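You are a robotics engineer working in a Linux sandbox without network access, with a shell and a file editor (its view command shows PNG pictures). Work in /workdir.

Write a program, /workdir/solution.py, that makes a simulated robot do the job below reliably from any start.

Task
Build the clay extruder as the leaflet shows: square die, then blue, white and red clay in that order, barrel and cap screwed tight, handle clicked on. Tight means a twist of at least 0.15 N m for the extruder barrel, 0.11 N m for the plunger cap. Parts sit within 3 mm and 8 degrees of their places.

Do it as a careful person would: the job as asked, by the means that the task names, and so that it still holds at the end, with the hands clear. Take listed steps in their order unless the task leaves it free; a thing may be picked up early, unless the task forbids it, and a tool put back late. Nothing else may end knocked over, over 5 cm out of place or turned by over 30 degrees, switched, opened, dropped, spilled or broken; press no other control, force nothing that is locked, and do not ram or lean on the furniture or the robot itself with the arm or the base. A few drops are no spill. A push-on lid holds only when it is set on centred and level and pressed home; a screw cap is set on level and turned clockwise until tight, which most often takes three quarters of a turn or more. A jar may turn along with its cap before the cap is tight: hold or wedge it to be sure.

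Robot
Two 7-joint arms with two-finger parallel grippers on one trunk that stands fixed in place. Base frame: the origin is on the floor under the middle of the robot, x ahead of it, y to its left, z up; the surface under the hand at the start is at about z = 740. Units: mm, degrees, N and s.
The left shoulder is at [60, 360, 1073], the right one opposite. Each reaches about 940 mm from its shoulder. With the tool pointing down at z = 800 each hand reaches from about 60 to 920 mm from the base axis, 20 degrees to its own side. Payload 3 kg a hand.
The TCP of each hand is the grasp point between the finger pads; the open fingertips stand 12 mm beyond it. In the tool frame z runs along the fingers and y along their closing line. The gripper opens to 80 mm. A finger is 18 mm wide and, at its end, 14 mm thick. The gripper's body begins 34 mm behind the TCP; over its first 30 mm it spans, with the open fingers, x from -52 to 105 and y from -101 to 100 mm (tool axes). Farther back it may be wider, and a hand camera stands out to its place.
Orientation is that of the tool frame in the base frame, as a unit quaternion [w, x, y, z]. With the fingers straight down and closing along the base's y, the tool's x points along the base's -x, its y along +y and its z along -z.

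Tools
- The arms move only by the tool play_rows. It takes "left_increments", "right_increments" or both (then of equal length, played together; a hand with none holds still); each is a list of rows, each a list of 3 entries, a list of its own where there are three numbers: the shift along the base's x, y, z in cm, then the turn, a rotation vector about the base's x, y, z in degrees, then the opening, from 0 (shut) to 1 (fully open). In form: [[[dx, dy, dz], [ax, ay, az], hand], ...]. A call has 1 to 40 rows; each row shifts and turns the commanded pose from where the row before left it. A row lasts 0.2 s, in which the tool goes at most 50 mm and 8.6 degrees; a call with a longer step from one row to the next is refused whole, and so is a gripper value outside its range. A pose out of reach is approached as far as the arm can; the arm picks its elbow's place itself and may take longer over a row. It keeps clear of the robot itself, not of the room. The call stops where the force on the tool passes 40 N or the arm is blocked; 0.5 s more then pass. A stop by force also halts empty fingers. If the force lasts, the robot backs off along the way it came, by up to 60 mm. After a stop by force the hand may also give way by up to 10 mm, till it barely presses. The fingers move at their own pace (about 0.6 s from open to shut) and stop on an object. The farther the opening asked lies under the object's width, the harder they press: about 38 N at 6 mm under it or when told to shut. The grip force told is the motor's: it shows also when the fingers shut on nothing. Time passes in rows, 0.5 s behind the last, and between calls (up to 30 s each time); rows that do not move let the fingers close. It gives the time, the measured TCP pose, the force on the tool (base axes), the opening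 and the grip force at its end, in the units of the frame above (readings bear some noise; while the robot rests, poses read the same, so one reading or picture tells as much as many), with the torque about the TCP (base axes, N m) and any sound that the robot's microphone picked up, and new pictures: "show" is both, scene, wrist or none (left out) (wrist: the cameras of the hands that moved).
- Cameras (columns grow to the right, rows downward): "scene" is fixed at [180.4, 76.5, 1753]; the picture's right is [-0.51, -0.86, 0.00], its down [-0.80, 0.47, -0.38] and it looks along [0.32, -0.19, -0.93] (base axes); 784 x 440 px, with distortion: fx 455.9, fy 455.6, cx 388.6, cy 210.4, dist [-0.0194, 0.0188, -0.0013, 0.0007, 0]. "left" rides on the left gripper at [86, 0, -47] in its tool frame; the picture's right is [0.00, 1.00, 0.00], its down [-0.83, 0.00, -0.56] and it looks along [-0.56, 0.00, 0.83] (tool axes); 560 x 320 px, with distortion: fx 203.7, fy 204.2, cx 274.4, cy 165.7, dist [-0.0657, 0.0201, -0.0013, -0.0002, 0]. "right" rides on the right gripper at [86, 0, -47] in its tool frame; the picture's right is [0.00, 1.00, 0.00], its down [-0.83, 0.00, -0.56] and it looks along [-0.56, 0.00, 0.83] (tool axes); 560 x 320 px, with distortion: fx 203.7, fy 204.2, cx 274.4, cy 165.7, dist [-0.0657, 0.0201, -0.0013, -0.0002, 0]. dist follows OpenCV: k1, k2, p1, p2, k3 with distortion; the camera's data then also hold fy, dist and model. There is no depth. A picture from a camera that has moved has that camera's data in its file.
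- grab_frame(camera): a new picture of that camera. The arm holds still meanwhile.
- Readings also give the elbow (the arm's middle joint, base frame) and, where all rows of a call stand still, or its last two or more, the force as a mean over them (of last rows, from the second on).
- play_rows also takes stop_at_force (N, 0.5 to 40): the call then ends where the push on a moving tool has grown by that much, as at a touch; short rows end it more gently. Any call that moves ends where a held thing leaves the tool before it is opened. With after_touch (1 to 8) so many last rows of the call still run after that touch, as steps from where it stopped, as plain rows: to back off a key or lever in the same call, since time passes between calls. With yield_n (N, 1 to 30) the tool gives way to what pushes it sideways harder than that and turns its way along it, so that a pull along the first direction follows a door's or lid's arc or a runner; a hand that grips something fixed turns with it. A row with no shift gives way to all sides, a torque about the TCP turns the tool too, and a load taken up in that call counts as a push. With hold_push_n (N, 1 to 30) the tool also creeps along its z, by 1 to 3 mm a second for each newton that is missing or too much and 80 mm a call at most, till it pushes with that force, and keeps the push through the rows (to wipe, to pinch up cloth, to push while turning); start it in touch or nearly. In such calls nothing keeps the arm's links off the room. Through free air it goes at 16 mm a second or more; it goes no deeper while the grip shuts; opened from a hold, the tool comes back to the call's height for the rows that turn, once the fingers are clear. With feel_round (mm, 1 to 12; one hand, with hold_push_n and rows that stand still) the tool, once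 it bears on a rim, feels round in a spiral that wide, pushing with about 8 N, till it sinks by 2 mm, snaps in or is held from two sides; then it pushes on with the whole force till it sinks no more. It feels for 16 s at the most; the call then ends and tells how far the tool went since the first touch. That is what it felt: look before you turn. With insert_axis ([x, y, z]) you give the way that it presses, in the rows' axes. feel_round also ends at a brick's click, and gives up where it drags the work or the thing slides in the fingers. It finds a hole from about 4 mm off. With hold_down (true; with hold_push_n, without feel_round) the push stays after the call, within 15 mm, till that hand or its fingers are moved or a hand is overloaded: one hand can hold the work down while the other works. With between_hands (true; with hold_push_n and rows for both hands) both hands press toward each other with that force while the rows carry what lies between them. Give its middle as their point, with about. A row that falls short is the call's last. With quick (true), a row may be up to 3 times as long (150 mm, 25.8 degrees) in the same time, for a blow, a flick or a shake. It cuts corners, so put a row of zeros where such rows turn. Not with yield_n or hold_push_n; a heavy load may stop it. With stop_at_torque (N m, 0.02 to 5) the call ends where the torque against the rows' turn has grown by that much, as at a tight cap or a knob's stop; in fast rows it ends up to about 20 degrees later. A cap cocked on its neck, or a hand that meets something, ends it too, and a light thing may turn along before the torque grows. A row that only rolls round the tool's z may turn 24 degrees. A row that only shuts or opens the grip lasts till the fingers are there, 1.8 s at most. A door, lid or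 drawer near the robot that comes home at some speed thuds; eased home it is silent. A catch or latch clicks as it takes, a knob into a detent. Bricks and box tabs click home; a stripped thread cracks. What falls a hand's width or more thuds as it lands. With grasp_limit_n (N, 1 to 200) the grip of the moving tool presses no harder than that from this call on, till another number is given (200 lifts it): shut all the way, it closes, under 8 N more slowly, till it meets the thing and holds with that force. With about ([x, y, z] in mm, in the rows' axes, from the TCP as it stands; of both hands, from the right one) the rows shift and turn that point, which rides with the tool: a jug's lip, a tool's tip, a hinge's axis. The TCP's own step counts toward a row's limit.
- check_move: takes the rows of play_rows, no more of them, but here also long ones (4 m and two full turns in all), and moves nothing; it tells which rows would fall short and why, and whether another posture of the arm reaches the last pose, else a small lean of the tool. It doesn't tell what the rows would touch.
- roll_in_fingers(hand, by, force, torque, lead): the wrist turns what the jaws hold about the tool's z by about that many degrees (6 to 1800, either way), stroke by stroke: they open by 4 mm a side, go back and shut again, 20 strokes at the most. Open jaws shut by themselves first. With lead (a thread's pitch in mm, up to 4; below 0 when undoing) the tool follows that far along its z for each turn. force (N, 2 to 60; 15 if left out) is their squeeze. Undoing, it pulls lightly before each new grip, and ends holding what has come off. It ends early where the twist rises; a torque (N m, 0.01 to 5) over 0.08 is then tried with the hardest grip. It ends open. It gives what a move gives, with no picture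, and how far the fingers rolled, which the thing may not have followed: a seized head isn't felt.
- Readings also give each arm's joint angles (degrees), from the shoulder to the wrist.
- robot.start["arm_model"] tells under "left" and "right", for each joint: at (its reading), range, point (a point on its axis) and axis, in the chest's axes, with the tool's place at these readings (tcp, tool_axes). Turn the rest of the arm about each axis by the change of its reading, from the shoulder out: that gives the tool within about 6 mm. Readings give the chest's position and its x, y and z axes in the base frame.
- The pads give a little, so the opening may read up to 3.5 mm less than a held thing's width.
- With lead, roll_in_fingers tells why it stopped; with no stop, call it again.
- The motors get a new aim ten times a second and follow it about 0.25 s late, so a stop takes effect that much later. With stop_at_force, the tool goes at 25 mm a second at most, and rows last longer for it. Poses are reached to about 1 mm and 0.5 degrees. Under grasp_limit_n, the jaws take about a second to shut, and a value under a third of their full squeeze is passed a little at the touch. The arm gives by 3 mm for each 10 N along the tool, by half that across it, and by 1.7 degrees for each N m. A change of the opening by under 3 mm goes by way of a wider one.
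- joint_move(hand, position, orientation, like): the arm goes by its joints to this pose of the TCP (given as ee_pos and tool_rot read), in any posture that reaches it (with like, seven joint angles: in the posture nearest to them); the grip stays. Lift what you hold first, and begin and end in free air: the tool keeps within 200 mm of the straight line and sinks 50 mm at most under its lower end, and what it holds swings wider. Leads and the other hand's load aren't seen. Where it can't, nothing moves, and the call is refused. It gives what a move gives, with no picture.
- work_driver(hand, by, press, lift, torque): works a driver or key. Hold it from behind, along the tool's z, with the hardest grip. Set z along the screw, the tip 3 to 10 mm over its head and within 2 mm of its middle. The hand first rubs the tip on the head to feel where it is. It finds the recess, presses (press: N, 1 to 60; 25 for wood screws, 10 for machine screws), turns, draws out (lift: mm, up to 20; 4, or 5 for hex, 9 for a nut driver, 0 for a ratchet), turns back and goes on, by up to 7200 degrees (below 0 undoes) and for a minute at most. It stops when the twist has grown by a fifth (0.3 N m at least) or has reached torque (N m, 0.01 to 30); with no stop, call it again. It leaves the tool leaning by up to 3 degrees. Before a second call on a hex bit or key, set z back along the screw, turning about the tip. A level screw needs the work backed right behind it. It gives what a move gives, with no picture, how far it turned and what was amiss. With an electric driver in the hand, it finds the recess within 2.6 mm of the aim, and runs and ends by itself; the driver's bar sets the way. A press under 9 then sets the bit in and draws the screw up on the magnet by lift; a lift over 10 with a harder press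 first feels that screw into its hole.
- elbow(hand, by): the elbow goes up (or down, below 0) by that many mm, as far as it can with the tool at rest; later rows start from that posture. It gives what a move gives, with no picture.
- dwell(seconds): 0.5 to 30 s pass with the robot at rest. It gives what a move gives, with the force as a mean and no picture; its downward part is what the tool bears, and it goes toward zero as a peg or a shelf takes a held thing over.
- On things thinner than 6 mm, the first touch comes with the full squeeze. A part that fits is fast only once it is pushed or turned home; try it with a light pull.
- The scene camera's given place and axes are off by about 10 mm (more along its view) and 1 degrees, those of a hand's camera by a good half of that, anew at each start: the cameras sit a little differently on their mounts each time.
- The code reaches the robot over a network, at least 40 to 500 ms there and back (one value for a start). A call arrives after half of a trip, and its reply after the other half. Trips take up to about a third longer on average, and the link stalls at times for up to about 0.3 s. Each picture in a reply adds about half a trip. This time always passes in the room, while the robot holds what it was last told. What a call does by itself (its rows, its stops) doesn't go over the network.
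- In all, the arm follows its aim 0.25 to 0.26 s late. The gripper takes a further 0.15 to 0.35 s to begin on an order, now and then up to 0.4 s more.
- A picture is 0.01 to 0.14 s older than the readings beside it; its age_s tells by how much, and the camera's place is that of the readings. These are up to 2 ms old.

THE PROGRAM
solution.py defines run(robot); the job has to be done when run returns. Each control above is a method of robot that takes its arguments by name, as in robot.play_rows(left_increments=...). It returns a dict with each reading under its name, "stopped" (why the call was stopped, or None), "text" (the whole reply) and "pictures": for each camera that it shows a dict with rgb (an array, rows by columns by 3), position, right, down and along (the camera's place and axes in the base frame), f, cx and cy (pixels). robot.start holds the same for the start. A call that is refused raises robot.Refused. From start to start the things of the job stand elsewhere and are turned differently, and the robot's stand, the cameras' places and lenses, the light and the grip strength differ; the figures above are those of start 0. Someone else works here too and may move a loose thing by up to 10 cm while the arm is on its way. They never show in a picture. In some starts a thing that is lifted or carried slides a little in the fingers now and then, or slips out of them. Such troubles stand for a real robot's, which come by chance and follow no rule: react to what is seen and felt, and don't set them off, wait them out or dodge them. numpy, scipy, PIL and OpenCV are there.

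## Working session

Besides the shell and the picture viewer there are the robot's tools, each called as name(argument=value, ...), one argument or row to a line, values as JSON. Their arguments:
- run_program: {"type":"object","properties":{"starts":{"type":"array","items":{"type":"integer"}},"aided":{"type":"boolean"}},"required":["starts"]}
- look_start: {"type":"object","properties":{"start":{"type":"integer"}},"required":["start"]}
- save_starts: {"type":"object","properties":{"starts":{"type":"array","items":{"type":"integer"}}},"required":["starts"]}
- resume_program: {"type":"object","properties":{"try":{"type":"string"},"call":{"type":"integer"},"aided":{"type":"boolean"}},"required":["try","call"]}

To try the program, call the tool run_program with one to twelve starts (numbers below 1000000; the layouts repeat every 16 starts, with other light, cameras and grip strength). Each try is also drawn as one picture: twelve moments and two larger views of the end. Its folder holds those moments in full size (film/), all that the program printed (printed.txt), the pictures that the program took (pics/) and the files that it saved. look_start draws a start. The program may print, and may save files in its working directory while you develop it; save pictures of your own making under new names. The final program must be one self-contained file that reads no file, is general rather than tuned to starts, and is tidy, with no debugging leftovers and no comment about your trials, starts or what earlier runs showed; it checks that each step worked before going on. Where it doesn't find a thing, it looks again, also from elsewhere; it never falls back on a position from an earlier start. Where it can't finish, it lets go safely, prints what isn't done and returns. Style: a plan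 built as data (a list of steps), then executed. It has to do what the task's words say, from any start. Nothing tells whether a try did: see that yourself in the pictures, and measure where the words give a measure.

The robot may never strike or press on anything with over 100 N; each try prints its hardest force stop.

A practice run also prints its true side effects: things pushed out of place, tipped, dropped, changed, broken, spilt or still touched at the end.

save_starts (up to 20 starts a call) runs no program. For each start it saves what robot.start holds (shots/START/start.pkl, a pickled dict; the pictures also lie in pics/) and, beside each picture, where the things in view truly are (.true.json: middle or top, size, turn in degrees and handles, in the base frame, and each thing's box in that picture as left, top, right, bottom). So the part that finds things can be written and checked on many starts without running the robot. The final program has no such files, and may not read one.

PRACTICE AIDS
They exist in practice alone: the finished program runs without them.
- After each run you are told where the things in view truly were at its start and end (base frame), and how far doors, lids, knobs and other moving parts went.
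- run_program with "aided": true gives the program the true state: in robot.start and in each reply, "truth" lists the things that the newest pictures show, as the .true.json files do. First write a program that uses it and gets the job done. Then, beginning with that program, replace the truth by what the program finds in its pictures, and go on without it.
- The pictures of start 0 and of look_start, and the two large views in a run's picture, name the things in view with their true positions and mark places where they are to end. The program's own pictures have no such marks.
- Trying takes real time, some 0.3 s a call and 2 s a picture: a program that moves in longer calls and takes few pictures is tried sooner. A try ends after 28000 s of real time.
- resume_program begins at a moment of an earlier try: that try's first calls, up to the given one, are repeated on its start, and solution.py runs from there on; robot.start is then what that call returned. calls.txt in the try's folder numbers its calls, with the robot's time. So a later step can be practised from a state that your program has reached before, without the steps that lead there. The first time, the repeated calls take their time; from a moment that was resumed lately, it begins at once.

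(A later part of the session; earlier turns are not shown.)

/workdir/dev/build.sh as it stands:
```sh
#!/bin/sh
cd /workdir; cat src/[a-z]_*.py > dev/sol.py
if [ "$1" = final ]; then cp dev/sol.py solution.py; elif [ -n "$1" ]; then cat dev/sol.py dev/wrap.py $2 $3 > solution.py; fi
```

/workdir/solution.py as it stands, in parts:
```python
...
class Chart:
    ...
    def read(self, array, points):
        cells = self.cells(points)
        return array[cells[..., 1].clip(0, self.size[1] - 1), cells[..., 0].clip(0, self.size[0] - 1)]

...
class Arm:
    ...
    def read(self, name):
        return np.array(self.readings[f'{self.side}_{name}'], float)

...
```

```bash
cd /workdir; cat src/c_sight.py src/d_find.py
```

```text
# ---------------------------------------------------------------------------- seeing

def neutral(a, b):
    return ramp(a, -0.48, -0.36) * ramp(a, 0.06, -0.03) * ramp(b, 0.06, 0.16) * ramp(b, 0.65, 0.5)


# How well a pixel fits a colour, from its log lightness, red/green and blue/green against the wood's.
COLOURS = {
    'wood': lambda l, a, b: ramp(abs(a - 0.02), 0.22, 0.13) * ramp(b, 0.2, 0.11) * ramp(b, -0.4, -0.25),
    'blue': lambda l, a, b: ramp(b, 0.45, 0.7) * ramp(a, -0.1, -0.3) * ramp(a + b, -0.05, 0.12),
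    'red': lambda l, a, b: ramp(a, 0.3, 0.6),
    'teal': lambda l, a, b: ramp(a, -0.4, -0.75) * ramp(b, 0.02, 0.14) * ramp(b, 0.65, 0.45),
    'green': lambda l, a, b: ramp(a, -0.3, -0.65) * ramp(b, 0.24, 0.1) * ramp(b, -0.4, -0.22),
    'brass': lambda l, a, b: ramp(b, -0.14, -0.36) * ramp(a, -0.3, -0.15) * ramp(a, 0.45, 0.3),
    'white': lambda l, a, b: neutral(a, b) * ramp(l, -0.9, 0.3),
    'black': lambda l, a, b: neutral(a, np.maximum(b, 0.16)) * ramp(l, -0.35, -0.8),
    'dark': lambda l, a, b: neutral(a, b) * ramp(l, 0.1, -0.2),
    'steel': lambda l, a, b: neutral(a, b),
    'paper': lambda l, a, b: neutral(a, b) * ramp(l, -0.6, -0.3),
}


class View:
    """One picture of a hand's camera, undistorted.

    fix, shared by all pictures of that camera, corrects its given place (3), axes (3),
    focal length in percent (1) and centre (2).
    """

    def __init__(self, picture, tool, opening, fix):
        self.tool, self.fix = tool, fix
        self.given = np.eye(4)
        self.given[:3] = np.transpose([picture[key] for key in ('right', 'down', 'along', 'position')])
        self.focal = np.array([picture['f'], picture.get('fy', picture['f'])])
        self.centre = np.array([picture['cx'], picture['cy']])
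        lens = np.array([[self.focal[0], 0, self.centre[0]], [0, self.focal[1], self.centre[1]], [0, 0, 1]])
        rgb = np.asarray(picture['rgb'], np.float32)
        self.size = rgb.shape[1::-1]
        source = cv2.initUndistortRectifyMap(lens, np.asarray(picture['dist'], float), None, lens,
                                             self.size, cv2.CV_32FC1)
        self.rgb = cv2.remap(rgb, *source, cv2.INTER_LANCZOS4, borderMode=cv2.BORDER_REPLICATE).clip(0, 255)
        self.lab = cv2.GaussianBlur(cv2.cvtColor(self.rgb / 255, cv2.COLOR_RGB2Lab), (0, 0), 0.6)
        self.fingers = finger(opening + 1, 1) + finger(opening + 1, -1)
        self.free = np.zeros(rgb.shape[:2], np.float32)
        self.free[2:-2, 2:-2] = 1
        for piece in self.fingers:
            corners = cv2.convexHull(self.project(apply(tool, piece.corners)).round().astype(np.int32))
            cv2.fillConvexPoly(self.free, corners, 0)
            cv2.polylines(self.free, [corners], True, 0, 9)
        r, g, b = np.moveaxis(np.log(cv2.GaussianBlur(self.rgb, (0, 0), 0.8) + 6), -1, 0)
        tones = np.stack([(r + g + b) / 3, r - g, b - g], -1)
        wood = (abs(tones[..., 1] - 0.22) < 0.2) & (abs(tones[..., 2] + 0.48) < 0.24)
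        self.tones = tones - np.median(tones[wood] if wood.sum() > 500 else tones.reshape(-1, 3), axis=0)

    def frame(self, fix=None):
        fix = self.fix if fix is None else fix
        return self.given @ pose(fix[:3], fix[3:6])

    @property
    def eye(self):
        return self.frame()[:3, 3]

    def matrix(self, fix=None):
        fix = self.fix if fix is None else fix
        lens = np.eye(3)
        lens[[0, 1], [0, 1]] = self.focal * (1 + fix[6] / 100)
        lens[:2, 2] = self.centre + fix[7:9]
        return lens @ inv(self.frame(fix))[:3]

    def project(self, points, fix=None):
        matrix = self.matrix(fix)
        scaled = points @ matrix[:, :3].T + matrix[:, 3]
        return scaled[..., :2] / np.maximum(scaled[..., 2:], 1.0)

    def inside(self, pixels, border=4):
        return ((pixels > border) & (pixels < np.subtract(self.size, border + 1))).all(-1)

    def likeness(self, colour):
        return COLOURS[colour](*np.moveaxis(self.tones, -1, 0)).astype(np.float32)


def sample(image, pixels):
    pixels = np.atleast_2d(pixels).astype(np.float32)
    shaped = pixels if pixels.ndim == 3 else pixels[None]
    values = cv2.remap(image, shaped[..., 0], shaped[..., 1], cv2.INTER_CUBIC, borderMode=cv2.BORDER_REPLICATE)
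    return values if pixels.ndim == 3 else values[0]


class Chart:
    """A square grid over the table; its arrays are indexed by y, then x."""

    def __init__(self, low, high, pitch):
        self.low, self.pitch = np.array(low, float), pitch
        self.size = tuple(int(n) for n in np.ceil((np.array(high) - self.low) / pitch))

    def cells(self, points):
        return np.rint((points[..., :2] - self.low) / self.pitch).astype(np.int32)

    def point(self, column, row):
        return self.low + self.pitch * np.array([column, row])

    def read(self, array, points):
        cells = self.cells(points)
        return array[cells[..., 1].clip(0, self.size[1] - 1), cells[..., 0].clip(0, self.size[0] - 1)]

    def layer(self, views, images, height):
        """The mean of what the views show on a level plane, and how much of it they see."""
        plane = np.array([[self.pitch, 0, self.low[0]], [0, self.pitch, self.low[1]], [0, 0, height], [0, 0, 1]])
        columns, rows = np.arange(self.size[0])[None], np.arange(self.size[1])[:, None]
        total = np.zeros(self.size[::-1] + (2,), np.float32)
        for view, image in zip(views, images):
            warp = view.matrix() @ plane
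            seen = cv2.warpPerspective(np.dstack([image * view.free, view.free]), warp, self.size,
                                       flags=cv2.INTER_LINEAR | cv2.WARP_INVERSE_MAP)
            depth = warp[2, 0] * columns + warp[2, 1] * rows + warp[2, 2]
            x, y, z = view.eye - (*self.low, height)
            squared = (columns * self.pitch - x) ** 2 + (rows * self.pitch - y) ** 2 + z * z
            total += seen * ((depth > 20) * np.minimum(300 ** 2 / squared, 1.0))[..., None].astype(np.float32)
        return total[..., 0] / (total[..., 1] + 0.02), total[..., 1]


def matches(views, chart, template, yaws, count, spacing=20):
    """Best (score, x, y, yaw) of a template: a list of (colour, weight, points on one level)."""
    layers = {}
    for colour, _, points in template:
        if (colour, points[0, 2]) not in layers:
            images = [view.likeness(colour) for view in views]
            layers[colour, points[0, 2]] = chart.layer(views, images, points[0, 2])[0]
    half = int(max(norm(points[:, :2], axis=1).max() for _, _, points in template) / chart.pitch) + 2
    scores = []
    for yaw in yaws:
        kernels = {key: np.zeros((2 * half + 1,) * 2, np.float32) for key in layers}
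        for colour, weight, points in template:
            cells = np.rint(apply(spin(yaw), points) / chart.pitch).astype(int) + half
            np.add.at(kernels[colour, points[0, 2]], (cells[:, 1], cells[:, 0]), weight / len(points))
        scores.append(sum(cv2.filter2D(layers[key], -1, kernels[key], borderType=cv2.BORDER_CONSTANT)
                          for key in layers))
    best, which, found = np.max(scores, 0), np.argmax(scores, 0), []
    for _ in range(count):
        _, score, _, (column, row) = cv2.minMaxLoc(best)
        found.append((score, *chart.point(column, row), yaws[which[row, column]]))
        cv2.circle(best, (column, row), int(spacing / chart.pitch), -9, -1)
    return found


def outline(pieces, place, view, blockers=()):
    """A thing's visible edges: points in its own frame, outward normals in the picture, piece numbers.

    blockers are (pieces, pose) of whatever else may stand in the way.
    """
    eye, found = apply(inv(place), view.eye), []
    for number, piece in enumerate(pieces):
        pixels = view.project(apply(place, piece.corners))
        if abs(pixels).max() > 3000:
            continue
        order = cv2.convexHull(pixels.astype(np.float32), returnPoints=False)[:, 0]
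        order = np.r_[order, order[0]]
        sides = np.diff(pixels[order], axis=0)
        lengths = np.r_[0, np.cumsum(norm(sides, axis=1))]
        count = int(np.clip(lengths[-1] / 1.5, 16, 120))
        along = (np.arange(count) + 0.5) * lengths[-1] / count
        points = np.transpose([np.interp(along, lengths, piece.corners[order, k]) for k in range(3)])
        normals = sides[np.searchsorted(lengths, along) - 1] @ [[0, -1], [1, 0]]
        normals /= norm(normals, axis=1)[:, None] + 1e-9
        spots = view.project(apply(place, points))
        normals *= np.sign(((spots - pixels.mean(0)) * normals).sum())
        keep = view.inside(spots)
        for other in pieces:
            if other is not piece and not other.flat:
                blends = piece.colour is not None and other.colour == piece.colour
                keep &= ~other.cuts(eye, points, -0.3, 9 if blends else 1)
        for others, where in [(view.fingers, view.tool), *blockers]:
            back = inv(where)
            for other in others:
                if not other.flat:
                    keep &= ~other.cuts(apply(back, view.eye), apply(back @ place, points), 0.5)
        found.append((points[keep], normals[keep], np.full(keep.sum(), number)))
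    if not found:
        return np.zeros((0, 3)), np.zeros((0, 2)), np.zeros(0, int)
    return tuple(np.concatenate(column) for column in zip(*found))


def nearest_edges(view, pixels, normals, reach):
    """How far along each normal the clearest edge lies, and whether there is one."""
    steps = np.arange(-reach - 0.75, reach + 0.76, 0.25)
    profile = sample(view.lab, pixels[:, None] + steps[:, None] * normals[:, None])
    slope = norm((profile[:, 4:] - profile[:, :-4]) * (1, 1.5, 1.5), axis=2)
    steps = steps[2:-2]
    peaks = (slope[:, 1:-1] >= slope[:, :-2]) & (slope[:, 1:-1] > slope[:, 2:])
    best = (peaks * slope[:, 1:-1] * np.exp(-0.5 * (steps[1:-1] / reach) ** 2)).argmax(1) + 1
    rows = np.arange(len(best))
    before, at, after = (slope[rows, best + k] for k in (-1, 0, 1))
    offset = steps[best] + 0.125 * np.clip((before - after) / (before - 2 * at + after - 1e-9), -1, 1)
    return offset, peaks[rows, best - 1] * ramp(at, 1.5, 4.0)


def fit_edges(pieces, views, model, start, spread, reaches, blockers=(), usual=None):
    """Adjusts numbers till a thing's edges lie on those in the pictures.

    model(numbers, view) gives the thing's pose and the camera's fix; spread tells how far each
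    number may stray from its usual value, or else from its start.
    Gives the numbers and, view by view, which edge points fit.
    """
    numbers = np.array(start, float)
    usual = numbers if usual is None else usual

    def measure(reach):
        measured = []
        for view in views:
            place, fix = model(numbers, view)
            points, normals, _ = outline(pieces, place, view, blockers)
            if len(points) > 5:
                pixels = view.project(apply(place, points), fix)
                offset, weight = nearest_edges(view, pixels, normals, reach)
                measured.append((view, points, normals, (pixels * normals).sum(1) + offset, weight, offset))
        return measured

    def errors(values):
        result = [0.3 * (values - usual) / spread]
        for view, points, normals, targets, weight, _ in edges:
            place, fix = model(values, view)
            error = (view.project(apply(place, points), fix) * normals).sum(1) - targets
            result.append(weight * soft * np.sign(error) * np.sqrt(np.log1p((error / soft) ** 2)))
        return np.concatenate(result)

    for reach in reaches:
        edges, soft = measure(reach), reach / 3
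        numbers = least_squares(errors, numbers, x_scale=spread, max_nfev=12).x
    return numbers, {view: weight * ramp(abs(offset), 1.0, 0.5) for view, *_, weight, offset in measure(1.5)}


# ---------------------------------------------------------------------------- finding things

TABLE_CHART = ((230, -680), (1150, 560))
TABLE_GUESS = 740.0
SWEEP_HEIGHT = 1045.0
UNKNOWN_HEIGHT = 45.0  # allowed for whatever lies on the table and is not recognised


def level(xs, ys, height, pitch=4):
    return np.array(list(product(np.arange(xs[0], xs[1] + 0.1, pitch), np.arange(ys[0], ys[1] + 0.1, pitch), [height])))


def fit_stand(views, stand, fixes, reaches):
    """Fits the stand and the fixes of the cameras to its edges. Gives its pose and how well it fits."""
    camera_spread = [6, 6, 10, 0.5, 0.5, 0.5, 0.3, 0.3, 0.3]
    slots = {id(fix): slice(4 + 9 * k, 13 + 9 * k) for k, fix in enumerate(fixes)}

    def model(numbers, view):
        return pose(numbers[:3], numbers[3] * Z), numbers[slots[id(view.fix)]]

    start = np.concatenate([stand[:3, 3], [bearing(stand[:, 0])], *fixes])
    usual = np.r_[start[:2], TABLE_GUESS, start[3], np.zeros(9 * len(fixes))]
    numbers, fits = fit_edges([PLATE] + RIM, views, model, start, np.r_[20, 20, 0.1, 10, camera_spread * len(fixes)],
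                              reaches, [(STAND_BODY, stand)], usual)
    for fix in fixes:
        fix[:] = numbers[slots[id(fix)]]
    return pose(numbers[:3], numbers[3] * Z), np.concatenate([[0], *fits.values()]).mean()


def spot_stand(views, table):
    """The stand's rough pose: a dark square plate on the wood, with a post on the far side of its cup."""
    plate, around = level((-40, 50), (-45, 45), table + 4, 5), level((-55, 65), (-60, 60), table + 4, 5)
    around = around[(abs(around[:, :2] - (5, 0)) > 54).any(1)]
    template = [('dark', 1, plate), ('dark', -1, around)]
    score, x, y, yaw = matches(views, Chart(*TABLE_CHART, 3), template, np.arange(-42, 43, 3), 1)[0]
    return pose((x, y, table), yaw * Z), score


def spot_wall(views, stand):
    """The y at which the wood ends on the right."""
    chart = Chart((stand[0, 3] - 200, -760), (stand[0, 3] + 150, -480), 2)
    warmth = chart.layer(views, [view.tones @ np.float32([0.3, 1, -1]) for view in views], stand[2, 3])[0]
    profile = np.median(warmth, axis=1)
    return chart.point(0, np.argmax(profile[6:] - profile[:-6]) + 3)[1]


def spot_leaflets(views, table):
    """Poses of the leaflets' lower edges; each is a sheet of 420 by 300 mm that leans back."""
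    template = [('paper', 0.25, level((0.58 * up,) * 2, (-200, 200), table + up, 5)) for up in (15, 60, 130, 220)]
    template += [('wood', 0.5, level((-20, -8), (-210, 210), table, 4)),
                 ('wood', 0.25, np.vstack([level((0, 20), (s * 226 - 6, s * 226 + 6), table) for s in (-1, 1)]))]
    found = matches(views, Chart(*TABLE_CHART, 4), template, np.arange(-40, 41, 2), 3, 330)
    return [pose((x, y, table), yaw * Z) for score, x, y, yaw in found if score > 1.3]
```

```bash
cd /workdir; cat src/e_motion.py src/f_cell.py src/z_run.py dev/wrap.py dev/x1.py dev/off.py
```

```text
# ---------------------------------------------------------------------------- moving

FULL_OPENING = 80.0
HAND_POINTS = np.vstack([
    lattice((-19, 19), (-101, 101), (-35, -35), 17), lattice((-27, 27), (-101, 101), (-62, -90), 17),
    lattice((-53, -28), (-20, 20), (-85, -45), 14),                                    # plug
    lattice((74, 92), (-22, 22), (-84, -45), 15), lattice((106, 106), (-22, 22), (-84, -62), 15),    # camera
    lattice((45, 60), (-10, 10), (-80, -58), 15),                                      # its stalk
    lattice((-80, -25), (-75, 75), (-150, -105), 17), circle(48, -100, 18), circle(50, -150, 18),
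    circle(55, -200, 18)])
BALL = np.vstack([circle(np.sin(a), -np.cos(a), max(1, int(20 * np.sin(a)))) for a in np.radians([0, 20, 40, 60, 85])])


def finger_points(opening):
    points = np.vstack([lattice((-9, 9), (0, 14), (12, 12), 3.5), lattice((-9, 9), (0, 15), (-6, 3), 5),
                        lattice((-10, 10), (5, 23), (-15, -15), 5), lattice((-11, 11), (8, 30), (-25, -25), 5)])
    points[:, 1] += opening / 2
    return np.vstack([points, points * (1, -1, 1)])


def carried(tools, points):
    return points @ tools[:, :3, :3].transpose(0, 2, 1) + tools[:, None, :3, 3]


def raised(place, height):
    return pose(height * Z) @ place


def facing(yaw, pitch=0):
    """The tool pointing down, its camera on the side of -x at yaw 0, and pitched camera down."""
    return spin(yaw) @ pose(turn=-pitch * Y) @ DOWN


class Relief:
    """The heights of all that stands on the table, grown by a narrow, a middling and a wide margin."""
    chart = Chart(*TABLE_CHART, 2)

    def __init__(self, ground, backdrop, wall, things):
        self.wall = wall
        self.heights = np.full(backdrop.shape, ground, np.float32)
        for pieces, place in things:
            for piece in pieces:
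                corners, layer = apply(place, piece.corners), np.zeros_like(self.heights)
                cv2.fillConvexPoly(layer, cv2.convexHull(self.chart.cells(corners)), float(corners[:, 2].max()))
                np.maximum(self.heights, layer, out=self.heights)
        everything = np.maximum(self.heights, backdrop)
        self.heights = np.where(backdrop > ground + UNKNOWN_HEIGHT + 1, everything, self.heights)
        self.for_fingers = [self.grown(self.heights, margin) + 1.5 for margin in (2, 6, 12)]
        self.for_body = [self.grown(everything, margin) + lift for margin, lift in ((12, 6), (20, 8), (32, 9))]

    def grown(self, heights, margin):
        size = 2 * int(margin / self.chart.pitch) + 1
        return cv2.dilate(heights, cv2.getStructuringElement(cv2.MORPH_ELLIPSE, (size, size)))

    def room(self, fingers, body, headroom=0.0):
        """For each set of points, how many of the three margins it keeps."""
        def above(heights, points):
            return (points[..., 2] > self.chart.read(heights, points) + headroom).all(1)
        return np.sum([above(fine, fingers) & above(coarse, body) & (body[..., 1].min(1) > self.wall + margin)
                       for fine, coarse, margin in zip(self.for_fingers, self.for_body, (12, 20, 32))], 0)


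class Linkage:
    """An arm's kinematics, for many postures at once."""

    def __init__(self, start, side):
        model = start['arm_model'][side]
        chest = np.eye(4)
        chest[:3] = np.c_[np.transpose(start['chest axes']), start['chest position']]
        self.at, self.range = np.array(model['at']), np.array(model['range'])
        self.points, self.axes = apply(chest, model['point']), np.array(model['axis']) @ chest[:3, :3].T
        self.axes /= norm(self.axes, axis=1, keepdims=True)
        self.tool = np.eye(4)
        self.tool[:3] = np.c_[chest[:3, :3] @ np.transpose(model['tool_axes']), apply(chest, model['tcp'])]
        self.screws = np.zeros((7, 4, 4))
        for screw, point, axis in zip(self.screws, self.points, self.axes):
            screw[:3] = np.c_[np.cross(np.eye(3), axis), np.cross(point, axis)]
        self.inward = -np.sign(self.points[0, 1] * self.axes[5, 1])

    def frames(self, joints):
        """The tool's poses, and the joints' points and axes."""
        moved, points, axes = np.tile(np.eye(4), (len(joints), 1, 1)), [], []
        for angle, screw, point, axis in zip(np.radians(joints - self.at).T, self.screws, self.points, self.axes):
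            points.append(moved[:, :3, :3] @ point + moved[:, :3, 3])
            axes.append(moved[:, :3, :3] @ axis)
            angle = angle[:, None, None]
            moved = moved @ (np.eye(4) + np.sin(angle) * screw + (1 - np.cos(angle)) * screw @ screw)
        return moved @ self.tool, np.stack(points, 1), np.stack(axes, 1)

    def solve(self, tools, start=(0, 15, 0, 110, 0, 55, 0)):
        """Joint angles for the poses, with the third one kept: at 0 the elbow is upright. NaN out of reach."""
        joints, used = np.tile(np.array(start, float), (len(tools), 1)), [0, 1, 3, 4, 5]
        for _ in range(16):
            now, points, axes = self.frames(joints)
            miss = np.c_[(tools - now)[:, :3, 3] / 300, (tools - now)[:, :3, 2]]
            rates = np.concatenate([np.cross(axes, now[:, None, :3, 3] - points) / 300,
                                    np.cross(axes, now[:, None, :3, 2])], 2)[:, used]
            step = np.linalg.solve(rates @ rates.transpose(0, 2, 1) + 1e-3 * np.eye(5), rates @ miss[..., None])[..., 0]
            joints[:, used] += np.degrees(step) / np.maximum(1, abs(step).max(1, keepdims=True) / 0.4)
        now, _, axes = self.frames(joints)
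        roll = np.arctan2((np.cross(now[:, :3, 0], tools[:, :3, 0]) * axes[:, 6]).sum(1),
                          (now[:, :3, 0] * tools[:, :3, 0]).sum(1))
        middle = self.range[6].mean()
        joints[:, 6] = middle + wrapped(joints[:, 6] + np.degrees(roll) - middle)
        joints[norm(miss, axis=1) > 0.005] = np.nan
        return joints

    def strain(self, joints, relief, opening, headroom=0.0, load=None):
        """How awkward each posture is: infinite where a joint is near its end or something is in the way."""
        cost, reached = np.full(len(joints), np.inf), ~np.isnan(joints).any(1)
        joints = joints[reached]
        tools, points, axes = self.frames(joints)
        wrist, inner, forearm = points[:, 5], self.inward * axes[:, 5], -axes[:, 4]
        balls = [(wrist, 52), (wrist + 80 * inner, 50), (wrist + 80 * inner + 80 * forearm, 45),
                 (wrist + 40 * inner + 160 * forearm, 55), (wrist + 240 * forearm, 60), (points[:, 3], 130)]
        body = [carried(tools, HAND_POINTS)] + [centre[:, None] + radius * BALL for centre, radius in balls]
        fingers = [carried(tools, finger_points(opening))]
        if load is not None:
            body.append(carried(tools, load))
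        room = relief.room(np.concatenate(fingers, 1), np.concatenate(body, 1), headroom)
        lean = np.degrees(np.arccos(np.clip(-tools[:, 2, 2], -1, 1)))
        # Left of each limit: the joints' ends, the stretched elbow, and the wrist in line with the forearm.
        spare = np.c_[np.minimum(joints - self.range[:, 0], self.range[:, 1] - joints) - 7,
                      joints[:, 3] - 38, joints[:, 5] - 18, 100 - abs(joints[:, 4]), 52 - lean]
        cost[reached] = np.where(spare.min(1) > 0, np.array([np.inf, 5, 1.5, 0])[room] + (lean / 20) ** 1.5
                                 + 2 * ramp(spare[:, :9], 20, 0).sum(1), np.inf)
        return cost


class Arm:
    """One arm with its hand and camera. readings is shared between the arms."""

    def __init__(self, robot, side, readings):
        self.robot, self.side, self.readings = robot, side, readings
        self.linkage = Linkage(robot.start, side)
        self.opening = FULL_OPENING
        self.part = self.held = None       # what it holds, and that part's pose in the tool's frame
        self.fix = np.zeros(9)
        self.mount = inv(self.tool) @ View(robot.start['pictures'][side], self.tool, FULL_OPENING, self.fix).given

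    def read(self, name):
        return np.array(self.readings[f'{self.side}_{name}'], float)

    @property
    def tool(self):
        w, x, y, z = self.read('tool_rot')
        return pose(self.read('ee_pos'), Rotation.from_quat([x, y, z, w]).as_rotvec(degrees=True))

    @property
    def width(self):
        return float(self.read('grip_width'))

    def picture(self):
        return View(self.robot.grab_frame(camera=self.side)['pictures'][self.side], self.tool, self.width, self.fix)

    def strain(self, tools, relief, opening, headroom=0.0):
        return self.linkage.strain(self.linkage.solve(np.array(tools)), relief, opening, headroom)

    def route(self, goal, relief):
        """A free way to the goal: how far to rise, and postures to swing through, the last one over the goal."""
        tool, joints = self.tool, self.read('joint angles')
        heights = np.arange(min(tool[2, 3], goal[2, 3]), max(tool[2, 3], goal[2, 3], 1090) + 30, 15)
        rises, sinks = np.maximum(heights - tool[2, 3], 0), np.maximum(heights - goal[2, 3], 0)
        starts = self.linkage.solve(np.array([raised(tool, rise) for rise in rises]), joints)
        starts[:, 6] = joints[6] + wrapped(starts[:, 6] - joints[6])
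        ends = self.linkage.solve(np.array([raised(goal, sink) for sink in sinks]))
        load = apply(self.held, np.vstack([p.corners[::6] for p in self.part.pieces])) if self.part else None
        for arch, k in product((0, 10, 25), range(len(heights))):
            corners = [starts[k], (starts[k] + ends[k]) / 2 - arch * np.eye(7)[1], ends[k]]
            if np.isnan(corners).any():
                continue
            way = np.vstack([np.linspace(a, b, int(abs((b - a) * (3, 3, 2, 3, 1, 1, 0.6)).max() / 2.5) + 2)
                             for a, b in zip(corners, corners[1:])])
            cost = self.linkage.strain(way, relief, max(self.opening, self.width), 10, load)
            leaving = np.arange(len(way)) < (len(way) / 4 if rises[k] > 100 else 0)
            if np.isfinite(cost[~(leaving & np.logical_and.accumulate(np.isinf(cost)))]).all():
                return rises[k], corners[1:] if arch else corners[2:], sinks[k]
        return None

    def call(self, control, **arguments):
        reply = getattr(self.robot, control)(**arguments)
        self.readings.update(reply)
        if self.part and self.width < 4:
            name, self.part = self.part.name, None
            raise Failed(f'the {name} slipped out of the fingers')
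        return reply

    def play(self, tools, **options):
        rows = [[((b - a)[:3, 3] / 10).tolist(), turn_between(a, b).tolist(), self.opening / FULL_OPENING]
                for a, b in zip([self.tool, *tools], tools)]
        return self.call('play_rows', **{f'{self.side}_increments': rows}, **options)

    def glide(self, goal, step=10.0, **options):
        """Goes straight to a pose nearby."""
        start = self.tool
        shift, turn = (goal - start)[:3, 3], turn_between(start, goal)
        count = int(max(1, min(40, np.ceil(norm(shift) / step)), np.ceil(norm(turn) / 6)))
        return self.play([nudged(start, shift * k / count, turn * k / count) for k in range(1, count + 1)], **options)

    def swing(self, tool, joints):
        x, y, z, w = Rotation.from_matrix(tool[:3, :3]).as_quat()
        return self.call('joint_move', hand=self.side, position=tool[:3, 3].tolist(), orientation=[w, x, y, z],
                         like=joints.tolist())

    def follow(self, goal, rise, postures, sink):
        def check(reply):
            if reply['stopped']:
                raise Failed(f"the {self.side} arm was stopped: {reply['stopped']}")
        if rise > 2 or not self.part and abs(self.width - self.opening) > 3:
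            check(self.glide(raised(self.tool, rise), 25))
        for joints in postures[:-1]:
            check(self.swing(self.linkage.frames(joints[None])[0][0], joints))
        check(self.swing(raised(goal, sink), postures[-1]))
        if sink > 2:
            check(self.glide(goal, 20))
        if norm((goal - self.tool)[:3, 3]) > 8 or norm(turn_between(self.tool, goal)) > 4:
            raise Failed(f'the {self.side} arm fell short')

    def settle(self, goal, tolerance, point=(0, 0, 0)):
        """Trims the pose till that point of the tool is right: the joints stick by about a millimetre."""
        for _ in range(8):
            tool = self.tool
            miss, turn = apply(goal, point) - apply(tool, point), turn_between(tool, goal)
            if norm(miss[:2]) < tolerance and abs(miss[2]) < 2 * tolerance and norm(turn) < 1:
                return
            self.glide(nudged(tool, 0.8 * miss, 0.7 * turn, point))

    def set_opening(self, opening, squeeze=200):
        self.opening = min(opening, FULL_OPENING)
        self.play([self.tool] * 3, grasp_limit_n=squeeze)


# ---------------------------------------------------------------------------- the workplace

class Workplace:
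    """What is known of the table, and the ways to look at it and to move over it."""

    def __init__(self, robot):
        readings = dict(robot.start)
        self.robot, self.arms = robot, [Arm(robot, side, readings) for side in ('right', 'left')]
        self.table, self.wall = TABLE_GUESS, -525.0
        self.backdrop = np.full(Relief.chart.size[::-1], SWEEP_HEIGHT - 35, np.float32)
        self.stand = self.bare = None
        self.fixtures = {}     # name -> (pieces, pose) of the things that are not to be picked up
        self.places = {}       # part -> pose, as last seen

    def things(self, without=None):
        return [*self.fixtures.values()] + [(p.pieces, place) for p, place in self.places.items() if p is not without]

    def relief(self, without=None, more=()):
        return Relief(self.table, self.backdrop, self.wall, self.things(without) + list(more))

    def map_table(self, views):
        """Maps the bare wood and the wall, and bounds the heights of leaflets and things unknown."""
        chart = Relief.chart
        wood, seen = chart.layer(views, [view.likeness('wood') for view in views], self.table)
        self.bare, self.wall = (wood > 0.6) & (seen > 0.1), spot_wall(views, self.stand)
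        self.backdrop = np.where(wood > 0.3, self.table, self.table + UNKNOWN_HEIGHT).astype(np.float32)
        grid = np.stack(np.meshgrid(*[np.arange(n) for n in chart.size]), -1) * chart.pitch + chart.low
        for leaflet in spot_leaflets(views, self.table):
            back, side = np.moveaxis((grid - leaflet[:2, 3]) @ leaflet[:2, :2], -1, 0)
            sheet = np.where((abs(side) < 220) & (back < 200), self.table + np.minimum(1.8 * (back + 6), 275), 0)
            np.maximum(self.backdrop, sheet, out=self.backdrop)

    def go(self, arm, goals, relief):
        """Goes to the first of the poses to which there is a free way, the other arm being out of it."""
        for other in self.arms:
            if other is not arm:
                self.park(other)
        self.travel(arm, goals, relief)

    def travel(self, arm, goals, relief):
        for goal in goals:
            route = arm.route(goal, relief)
            if route:
                with suppress(self.robot.Refused):
                    return arm.follow(goal, *route)
        raise Failed(f'no free way for the {arm.side} arm')

    def park(self, arm):
        home = pose((430, 0.97 * arm.linkage.points[0, 1], 1080)) @ DOWN
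        if norm((arm.tool - home)[:3, 3]) > 10:
            self.travel(arm, [home], self.relief(arm.part))

    def look(self, arm, target, yaw=0, pitch=0, distance=150, relief=None, unlike=None):
        """A picture of the target, from the free viewpoint that is nearest to the one wished for.

        With unlike, an earlier view, the new one is from another direction.
        """
        relief = relief or self.relief()
        options = np.array(list(product(np.arange(-180, 180, 20), (-34, -17, 0, 15, 30, 45), (1, 1.2, 1.5, 2, 2.6))))
        tools = np.array([facing(yaw + a, b) for a, b, _ in options])
        cameras = tools @ arm.mount @ pose(arm.fix[:3])
        sights = -cameras[:, :3, 2]
        tools[:, :3, 3] = target + sights * distance * options[:, 2:] - cameras[:, :3, 3]
        cost = (arm.strain(tools, relief, FULL_OPENING, 15) / 2 + abs(options[:, 0]) / 40
                + abs(options[:, 1] - pitch) / 12 + 5 * (options[:, 2] - 1))
        lines = target + sights[:, None] * np.arange(25, distance, 5)[:, None]
        cost += 8 * (lines[..., 2] < relief.chart.read(relief.for_fingers[1], lines)).any(1)
        if unlike:
            cost += 6 * ramp(np.degrees(np.arccos(np.clip(sights @ unit(unlike.eye - target), -1, 1))), 40, 15)
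        arm.opening = FULL_OPENING
        self.go(arm, [tools[k] for k in np.argsort(cost)[:25] if cost[k] < np.inf], relief)
        return arm.picture()

    def survey(self):
        """Pictures of the whole table from high over it."""
        right, left = self.arms
        line, relief, views = [(440, -20), (600, -15), (740, 0)], self.relief(), []
        for arm, y, spots in ((right, -340, line), (right, -110, line[::-1]), (left, 140, line[::-1])):
            arm.opening = FULL_OPENING
            for x, pitch in spots:
                self.go(arm, [pose((x, y, SWEEP_HEIGHT)) @ facing(0, pitch)], relief)
                views.append(arm.picture())
        return views

    def measure_stand(self, views):
        """Finds the stand and, from close pictures of it, where each hand's camera truly sits."""
        fixes = [arm.fix for arm in self.arms]
        self.stand, score = spot_stand(views, self.table)
        if score < 0.35:
            raise Failed('the stand is not in sight')
        self.stand, _ = fit_stand(views, self.stand, fixes, (5, 4, 3, 2))
        self.map_table(views)
        self.fixtures['unseen parts'] = [block((-2e3, 2e3), (-2e3, 2e3), (0, 120))], self.stand
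        relief, close = self.relief(), []
        for arm in self.arms[::-1]:
            middle = bearing(self.stand[:3, 3] - arm.linkage.points[0]) - 45 * np.sign(arm.linkage.points[0, 1])
            for yaw, pitch, distance in ((120, 0, 190), (60, -34, 210), (0, 15, 220), (-60, -17, 190), (-120, 0, 190)):
                close.append(self.look(arm, apply(self.stand, 50 * Z), middle + yaw, pitch, distance, relief))
                self.stand, _ = fit_stand(views + close, self.stand, fixes, (6, 3))
        self.stand, fit = fit_stand(views + close, self.stand, fixes, (3, 2, 1.5, 1.5))
        self.fixtures = {'stand': ([PLATE] + STAND_BODY, self.stand)}
        return close


def run(robot):
    pass

# ---- dev wrapper
import pickle as _pk, traceback as _tb, time as _time
_LOG=[]; _OUT=open('out.txt','w')
def note(*a):
    print(*a,file=_OUT); _OUT.flush()
class _Proxy:
    def __init__(s,r): s._r=r; s.start=r.start; s.Refused=r.Refused; s.n=0; s.last=dict(r.start); s.truth={}; s.tag=''; _LOG.append(('start',{},r.start,''))
    def __getattr__(s,name):
        def f(**k):
            s.n+=1
            try: rep=getattr(s._r,name)(**k)
            except s._r.Refused as e:
                _LOG.append((name,k,('refused',str(e)),s.tag)); note(f'[{s.n}]',name,'REFUSED',e); raise
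            _LOG.append((name,k,rep,s.tag))
            o={a:b for a,b in k.items() if 'increm' not in a}
            side=k.get('hand') or k.get('camera') or ('left' if 'left_increments' in k else 'right')
            if name=='grab_frame':
                note(f'[{s.n}] PIC',side,[(t['name'][:8],t['centre'],t['yaw'],t['tilt']) for t in rep.get('truth') or [] if any(w in t['name'] for w in('square','slug','barrel','cap','handle')) and s.truth.get(t['name']+str(t['centre']))!=(t['yaw'],t['tilt'])])
                for t in rep.get('truth') or []: s.truth[t['name']+str(t['centre'])]=(t['yaw'],t['tilt'])
            elif name=='check_move':
                if any('fall' in a for a in rep): note(f'[{s.n}] check',rep['text'][:260].replace('\n',' '))
            else:
                ex={a:b for a,b in rep.items() if not a.startswith(('left','right','chest','text','truth','pictures','stops so far')) and a!='t' and b is not None}
                note(f'[{s.n}] {rep["t"]:.0f}s',name[:4],side[0],len(k.get(side+'_increments',[])),o or '',rep[side+'_ee_pos'],'F',rep[side+'_force'],'Tz',rep[side+'_ft_torque'][2],'w',rep[side+'_grip_width'],'E',int(rep[side+'_elbow'][1]),ex or '')
            return rep
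        return f
_run=run
def run(robot):
    global _P
    _P=_Proxy(robot); t=_time.time(); c=_time.process_time()
    try: globals().get('experiment',_run)(_P)
    except BaseException:
        note(_tb.format_exc()); print(_tb.format_exc()[-600:])
    finally:
        _pk.dump(_LOG,open('calls.pkl','wb')); print('calls',_P.n,'real',round(_time.time()-t),'cpu',round(_time.process_time()-c))
def experiment(robot):
    w=Workplace(robot); robot.tag='survey'
    views=w.survey(); robot.tag='stand'
    close=w.measure_stand(views)
    print('stand',w.stand[:3,3].round(1),[a.fix.round(1).tolist() for a in w.arms])
    T={}
    for n,k,rep,tag in _LOG:
        if isinstance(rep,dict):
            for t in rep.get('truth') or []: T[t['name'],tuple(t['centre'])]=t
    slugs=[BLUE,WHITE,RED]
    for (n,c),t in T.items():
        part={'square die':DIE,'extruder barrel':BARREL,'plunger cap':CAP,'tee handle':HANDLE}.get(n)
        if n=='clay slug' and slugs: part=slugs.pop()
        if part: w.places[part]=pose(np.array(c)-part.length/2*Z,t['yaw']*Z)
    for part,place in w.places.items():
        c=apply(place,part.length/2*Z); robot.tag='part %d %d %d'%tuple(c)
        arm=w.arms[1] if c[1]>60 else w.arms[0]
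        try:
            v=w.look(arm,c,-40,0,140+part.length/2); w.look(arm,c,40,0,140+part.length/2,unlike=v)
        except Failed as e: print(part.name,e)
    for a in w.arms: w.park(a)
import sys,pickle,time
sys.path[:0]=['/workdir','/workdir/dev']
from sol import *
from mont import mont
def toolof(r,s):
    T=np.eye(4);q=r[s+'_tool_rot'];T[:3,:3]=Rotation.from_quat([*q[1:],q[0]]).as_matrix();T[:3,3]=r[s+'_ee_pos'];return T
def load(f,fixes=None):
    fixes=fixes or {'left':np.zeros(9),'right':np.zeros(9)};V=[]
    for l in pickle.load(open(f,'rb')):
        if l['cam']=='scene': continue
        v=View(l['pic'],toolof(l['read'],l['cam']),l['read'][l['cam']+'_grip_width'],fixes[l['cam']]);v.tag,v.side,v.truth=l['tag'],l['cam'],l['truth'];V.append(v)
    return V,fixes
def draw(v,items,scale=1,crop=None):
    im=cv2.resize(v.rgb[...,::-1].astype('u1'),None,fx=scale,fy=scale,interpolation=cv2.INTER_CUBIC);c=None
    for pieces,place in items:
        P=outline(pieces,place,v)[0]
        px=(v.project(apply(place,P))+.5)*scale-.5
        if c is None: c=(v.project(apply(place,np.vstack([p.corners for p in pieces]).mean(0)))+.5)*scale
        for x,y in px.round().astype(int): im[y,x]=(255,0,255)
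    if crop: im=cv2.getRectSubPix(im,(crop,crop),tuple(np.round(c)+.5))
    return im
class FakeRobot:
    class Refused(Exception): pass
    def __init__(s,L): s.L=L; s.start=L[0][2]; s.i=0
    def __getattr__(s,name):
        def f(**k):
            s.i+=1; n,kk,r,t=s.L[s.i]
            assert n==name,(s.i,n,name)
            if isinstance(r,tuple): raise s.Refused(r[1])
            return r
        return f
def calls(run):
    return pickle.load(open(f'/workdir/runs/{run}/calls.pkl','rb'))
def views_of(run,fixes=None):
    L=calls(run);fixes=fixes or {'left':np.zeros(9),'right':np.zeros(9)};V=[];last=dict(L[0][2])
    for i,(n,k,r,t) in enumerate(L):
        if isinstance(r,tuple): continue
        if n=='grab_frame':
            c=k['camera'];v=View(r['pictures'][c],toolof(last,c),last[c+'_grip_width'],fixes[c]);v.tag,v.side,v.truth,v.n,v.width=t,c,r.get('truth') or [],i,last[c+'_grip_width'];V.append(v)
        elif n!='check_move': last.update(r)
    return L,V,fixes
```

```bash
cd /workdir; dev/build.sh dev dev/x1.py; python -c "import ast;ast.parse(open('solution.py').read())"; ls runs | tail -5; nproc
```

```text
016_start22
016_start25
016_start27
016_start28
016_start31
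2
```

run_program(
  starts=[17,19,25,23],
  aided=true,
)

```text
start 17: the program ran to its end; ended at 127 s after 76 calls; force stops 0; side effects: none; picture: runs/017_start17/film.png
truly, at the start (base frame, mm): square die middle [571.0, 251.0, 761.0], turned -89.0 degrees; clay slug middle [553.0, -64.0, 753.0], turned -156.0 degrees; clay slug middle [717.0, -77.0, 750.0], turned -53.0 degrees; clay slug middle [641.0, -130.0, 750.0], turned -26.0 degrees; extruder barrel middle [653.0, 166.0, 802.0], turned -89.0 degrees; plunger cap middle [569.0, 69.0, 781.0], turned -80.0 degrees; tee handle middle [677.0, -283.0, 750.0], turned 167.0 degrees; triangle die middle [573.0, 194.0, 761.0], turned -89.0 degrees; die board middle [613.0, 195.0, 755.0], turned -89.0 degrees; round die middle [574.0, 137.0, 761.0], turned -89.0 degrees; small tile middle [575.0, -250.0, 743.0], turned -90.0 degrees; leaf rod middle [575.0, 338.0, 763.0], turned -103.0 degrees; leaf rod middle [650.0, 397.0, 763.0], turned -91.0 degrees; leaf rod middle [575.0, 397.0, 763.0], turned -80.0 degrees; filler rod middle [655.0, 456.0, 763.0], turned -90.0 degrees; filler rod middle [575.0, 456.0, 763.0], turned -97.0 degrees
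truly, at the end (base frame, mm): square die middle [571.0, 251.0, 761.0], turned -89.0 degrees; clay slug middle [553.0, -64.0, 753.0], turned -156.0 degrees; clay slug middle [717.0, -77.0, 750.0], turned -53.0 degrees; clay slug middle [641.0, -130.0, 750.0], turned -26.0 degrees; extruder barrel middle [653.0, 166.0, 802.0], turned -89.0 degrees; plunger cap middle [569.0, 69.0, 781.0], turned -80.0 degrees; tee handle middle [677.0, -283.0, 750.0], turned 167.0 degrees; leaf rod middle [575.0, 338.0, 763.0], turned -103.0 degrees; leaf rod middle [575.0, 397.0, 763.0], turned -80.0 degrees; filler rod middle [575.0, 456.0, 763.0], turned -97.0 degrees; small tile middle [575.0, -250.0, 743.0], turned -90.0 degrees; triangle die middle [573.0, 194.0, 761.0], turned -89.0 degrees; filler rod middle [575.0, 513.0, 763.0], turned -85.0 degrees; leaf rod middle [650.0, 397.0, 763.0], turned -91.0 degrees; clay work tile middle [615.0, 455.0, 743.0], turned -90.0 degrees; filler rod middle [655.0, 456.0, 763.0], turned -90.0 degrees
stand [609.5 -30.2 740.4] [[-3.6, -1.5, 7.6, 0.1, 0.5, -0.1, -0.5, -0.7, -1.6], [2.7, 0.2, -11.9, -0.0, 0.1, 0.1, -0.4, -0.2, -1.2]]
calls 76 real 126 cpu 8

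start 19: the program ran to its end; ended at 114 s after 74 calls; force stops 0; side effects: none; picture: runs/017_start19/film.png
truly, at the start (base frame, mm): square die middle [521.0, 237.0, 761.0], turned -91.0 degrees; clay slug middle [691.0, -20.0, 750.0], turned 89.0 degrees; clay slug middle [628.0, -121.0, 750.0], turned 104.0 degrees; clay slug middle [674.0, -108.0, 750.0], turned 56.0 degrees; extruder barrel middle [600.0, 149.0, 802.0], turned -91.0 degrees; plunger cap middle [502.0, -98.0, 781.0], turned -97.0 degrees; tee handle middle [664.0, -188.0, 750.0], turned 54.0 degrees; small tile middle [575.0, -250.0, 743.0], turned -90.0 degrees; triangle die middle [520.0, 180.0, 761.0], turned -91.0 degrees; leaf rod middle [575.0, 338.0, 763.0], turned -103.0 degrees; round die middle [520.0, 123.0, 761.0], turned -91.0 degrees; die board middle [560.0, 179.0, 755.0], turned -91.0 degrees; leaf rod middle [575.0, 397.0, 763.0], turned -80.0 degrees; leaf rod middle [650.0, 397.0, 763.0], turned -91.0 degrees; filler rod middle [575.0, 456.0, 763.0], turned -97.0 degrees; filler rod middle [655.0, 456.0, 763.0], turned -90.0 degrees
truly, at the end (base frame, mm): square die middle [521.0, 237.0, 761.0], turned -91.0 degrees; clay slug middle [691.0, -20.0, 750.0], turned 89.0 degrees; clay slug middle [628.0, -121.0, 750.0], turned 104.0 degrees; clay slug middle [674.0, -108.0, 750.0], turned 56.0 degrees; extruder barrel middle [600.0, 149.0, 802.0], turned -91.0 degrees; plunger cap middle [502.0, -98.0, 781.0], turned -97.0 degrees; tee handle middle [664.0, -188.0, 750.0], turned 54.0 degrees; leaf rod middle [575.0, 338.0, 763.0], turned -103.0 degrees; leaf rod middle [575.0, 397.0, 763.0], turned -80.0 degrees; filler rod middle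 [575.0, 456.0, 763.0], turned -97.0 degrees; triangle die middle [520.0, 180.0, 761.0], turned -91.0 degrees; small tile middle [575.0, -250.0, 743.0], turned -90.0 degrees; filler rod middle [575.0, 513.0, 763.0], turned -85.0 degrees; leaf rod middle [650.0, 397.0, 763.0], turned -91.0 degrees; die board middle [560.0, 179.0, 755.0], turned -91.0 degrees; clay work tile middle [615.0, 455.0, 743.0], turned -90.0 degrees
stand [609.8 -30.2 740.2] [[-4.0, 0.6, 12.5, -0.1, 0.1, 0.6, -0.2, 0.1, -1.4], [-1.2, 1.4, -6.6, -0.5, 0.6, -0.1, -0.6, -0.1, -0.7]]
calls 74 real 120 cpu 9

start 25: the program ran to its end; ended at 131 s after 76 calls; force stops 0; side effects: none; picture: runs/017_start25/film.png
truly, at the start (base frame, mm): square die middle [535.0, 206.0, 761.0], turned -94.0 degrees; clay slug middle [679.0, -303.0, 750.0], turned 44.0 degrees; clay slug middle [675.0, -185.0, 750.0], turned -10.0 degrees; clay slug middle [478.0, -344.0, 750.0], turned 91.0 degrees; extruder barrel middle [609.0, 114.0, 802.0], turned -94.0 degrees; plunger cap middle [529.0, -195.0, 781.0], turned 82.0 degrees; tee handle middle [368.0, -262.0, 750.0], turned 96.0 degrees; triangle die middle [532.0, 149.0, 761.0], turned -94.0 degrees; round die middle [528.0, 92.0, 761.0], turned -94.0 degrees; leaf rod middle [525.0, 288.0, 763.0], turned -103.0 degrees; die board middle [571.0, 147.0, 755.0], turned -94.0 degrees; leaf rod middle [525.0, 347.0, 763.0], turned -80.0 degrees; leaf rod middle [600.0, 347.0, 763.0], turned -91.0 degrees; filler rod middle [525.0, 406.0, 763.0], turned -97.0 degrees; filler rod middle [605.0, 406.0, 763.0], turned -90.0 degrees; small tile middle [539.0, -339.0, 743.0], turned -86.0 degrees
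truly, at the end (base frame, mm): square die middle [535.0, 206.0, 761.0], turned -94.0 degrees; clay slug middle [679.0, -303.0, 750.0], turned 44.0 degrees; clay slug middle [675.0, -185.0, 750.0], turned -10.0 degrees; clay slug middle [478.0, -344.0, 750.0], turned 91.0 degrees; extruder barrel middle [609.0, 114.0, 802.0], turned -94.0 degrees; plunger cap middle [529.0, -195.0, 781.0], turned 82.0 degrees; tee handle middle [368.0, -262.0, 750.0], turned 96.0 degrees; leaf rod middle [525.0, 347.0, 763.0], turned -80.0 degrees; filler rod middle [525.0, 406.0, 763.0], turned -97.0 degrees; leaf rod middle [525.0, 288.0, 763.0], turned -103.0 degrees; filler rod middle [525.0, 463.0, 763.0], turned -85.0 degrees; small tile middle [539.0, -339.0, 743.0], turned -86.0 degrees; leaf rod middle [600.0, 347.0, 763.0], turned -91.0 degrees; filler rod middle [605.0, 406.0, 763.0], turned -90.0 degrees; clay work tile middle [565.0, 405.0, 743.0], turned -90.0 degrees; filler rod middle [525.0, 520.0, 763.0], turned -102.0 degrees
stand [560.1 -80.  740.2] [[-7.5, 2.7, 6.5, -0.2, 0.4, -0.1, -0.3, -0.4, -0.6], [-3.4, -0.3, -5.4, -0.0, 0.2, 0.1, -0.7, -0.1, -0.6]]
calls 76 real 125 cpu 8

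start 23: the program ran to its end; ended at 120 s after 75 calls; force stops 0; side effects: none; picture: runs/017_start23/film.png
truly, at the start (base frame, mm): square die middle [763.0, 162.0, 761.0], turned -102.0 degrees; clay slug middle [844.0, -220.0, 750.0], turned 9.0 degrees; clay slug middle [840.0, -290.0, 750.0], turned -153.0 degrees; clay slug middle [811.0, -387.0, 750.0], turned 142.0 degrees; extruder barrel middle [824.0, 61.0, 802.0], turned -102.0 degrees; plunger cap middle [862.0, -70.0, 781.0], turned 33.0 degrees; tee handle middle [668.0, -70.0, 750.0], turned 136.0 degrees; small tile middle [725.0, -350.0, 743.0], turned -90.0 degrees; leaf rod middle [725.0, 238.0, 763.0], turned -103.0 degrees; leaf rod middle [725.0, 297.0, 763.0], turned -80.0 degrees; triangle die middle [752.0, 106.0, 761.0], turned -102.0 degrees; filler rod middle [725.0, 356.0, 763.0], turned -97.0 degrees; round die middle [740.0, 51.0, 761.0], turned -102.0 degrees; filler rod middle [725.0, 413.0, 763.0], turned -85.0 degrees; leaf rod middle [800.0, 297.0, 763.0], turned -91.0 degrees; die board middle [791.0, 98.0, 755.0], turned -102.0 degrees
truly, at the end (base frame, mm): square die middle [763.0, 162.0, 761.0], turned -102.0 degrees; clay slug middle [844.0, -220.0, 750.0], turned 9.0 degrees; clay slug middle [840.0, -290.0, 750.0], turned -153.0 degrees; clay slug middle [811.0, -387.0, 750.0], turned 142.0 degrees; extruder barrel middle [824.0, 61.0, 802.0], turned -102.0 degrees; plunger cap middle [862.0, -70.0, 781.0], turned 33.0 degrees; tee handle middle [668.0, -70.0, 750.0], turned 136.0 degrees; filler rod middle [725.0, 356.0, 763.0], turned -97.0 degrees; leaf rod middle [725.0, 297.0, 763.0], turned -80.0 degrees; filler rod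 middle [725.0, 413.0, 763.0], turned -85.0 degrees; leaf rod middle [725.0, 238.0, 763.0], turned -103.0 degrees; small tile middle [725.0, -350.0, 743.0], turned -90.0 degrees; filler rod middle [725.0, 470.0, 763.0], turned -102.0 degrees
stand [ 760.3 -130.4  740.4] [[-4.7, -1.7, 6.5, 0.6, 0.4, -0.2, -0.2, -0.5, -0.3], [5.6, -0.4, 7.4, -0.3, 0.5, 0.0, -0.2, -0.6, -0.9]]
calls 75 real 115 cpu 8
```

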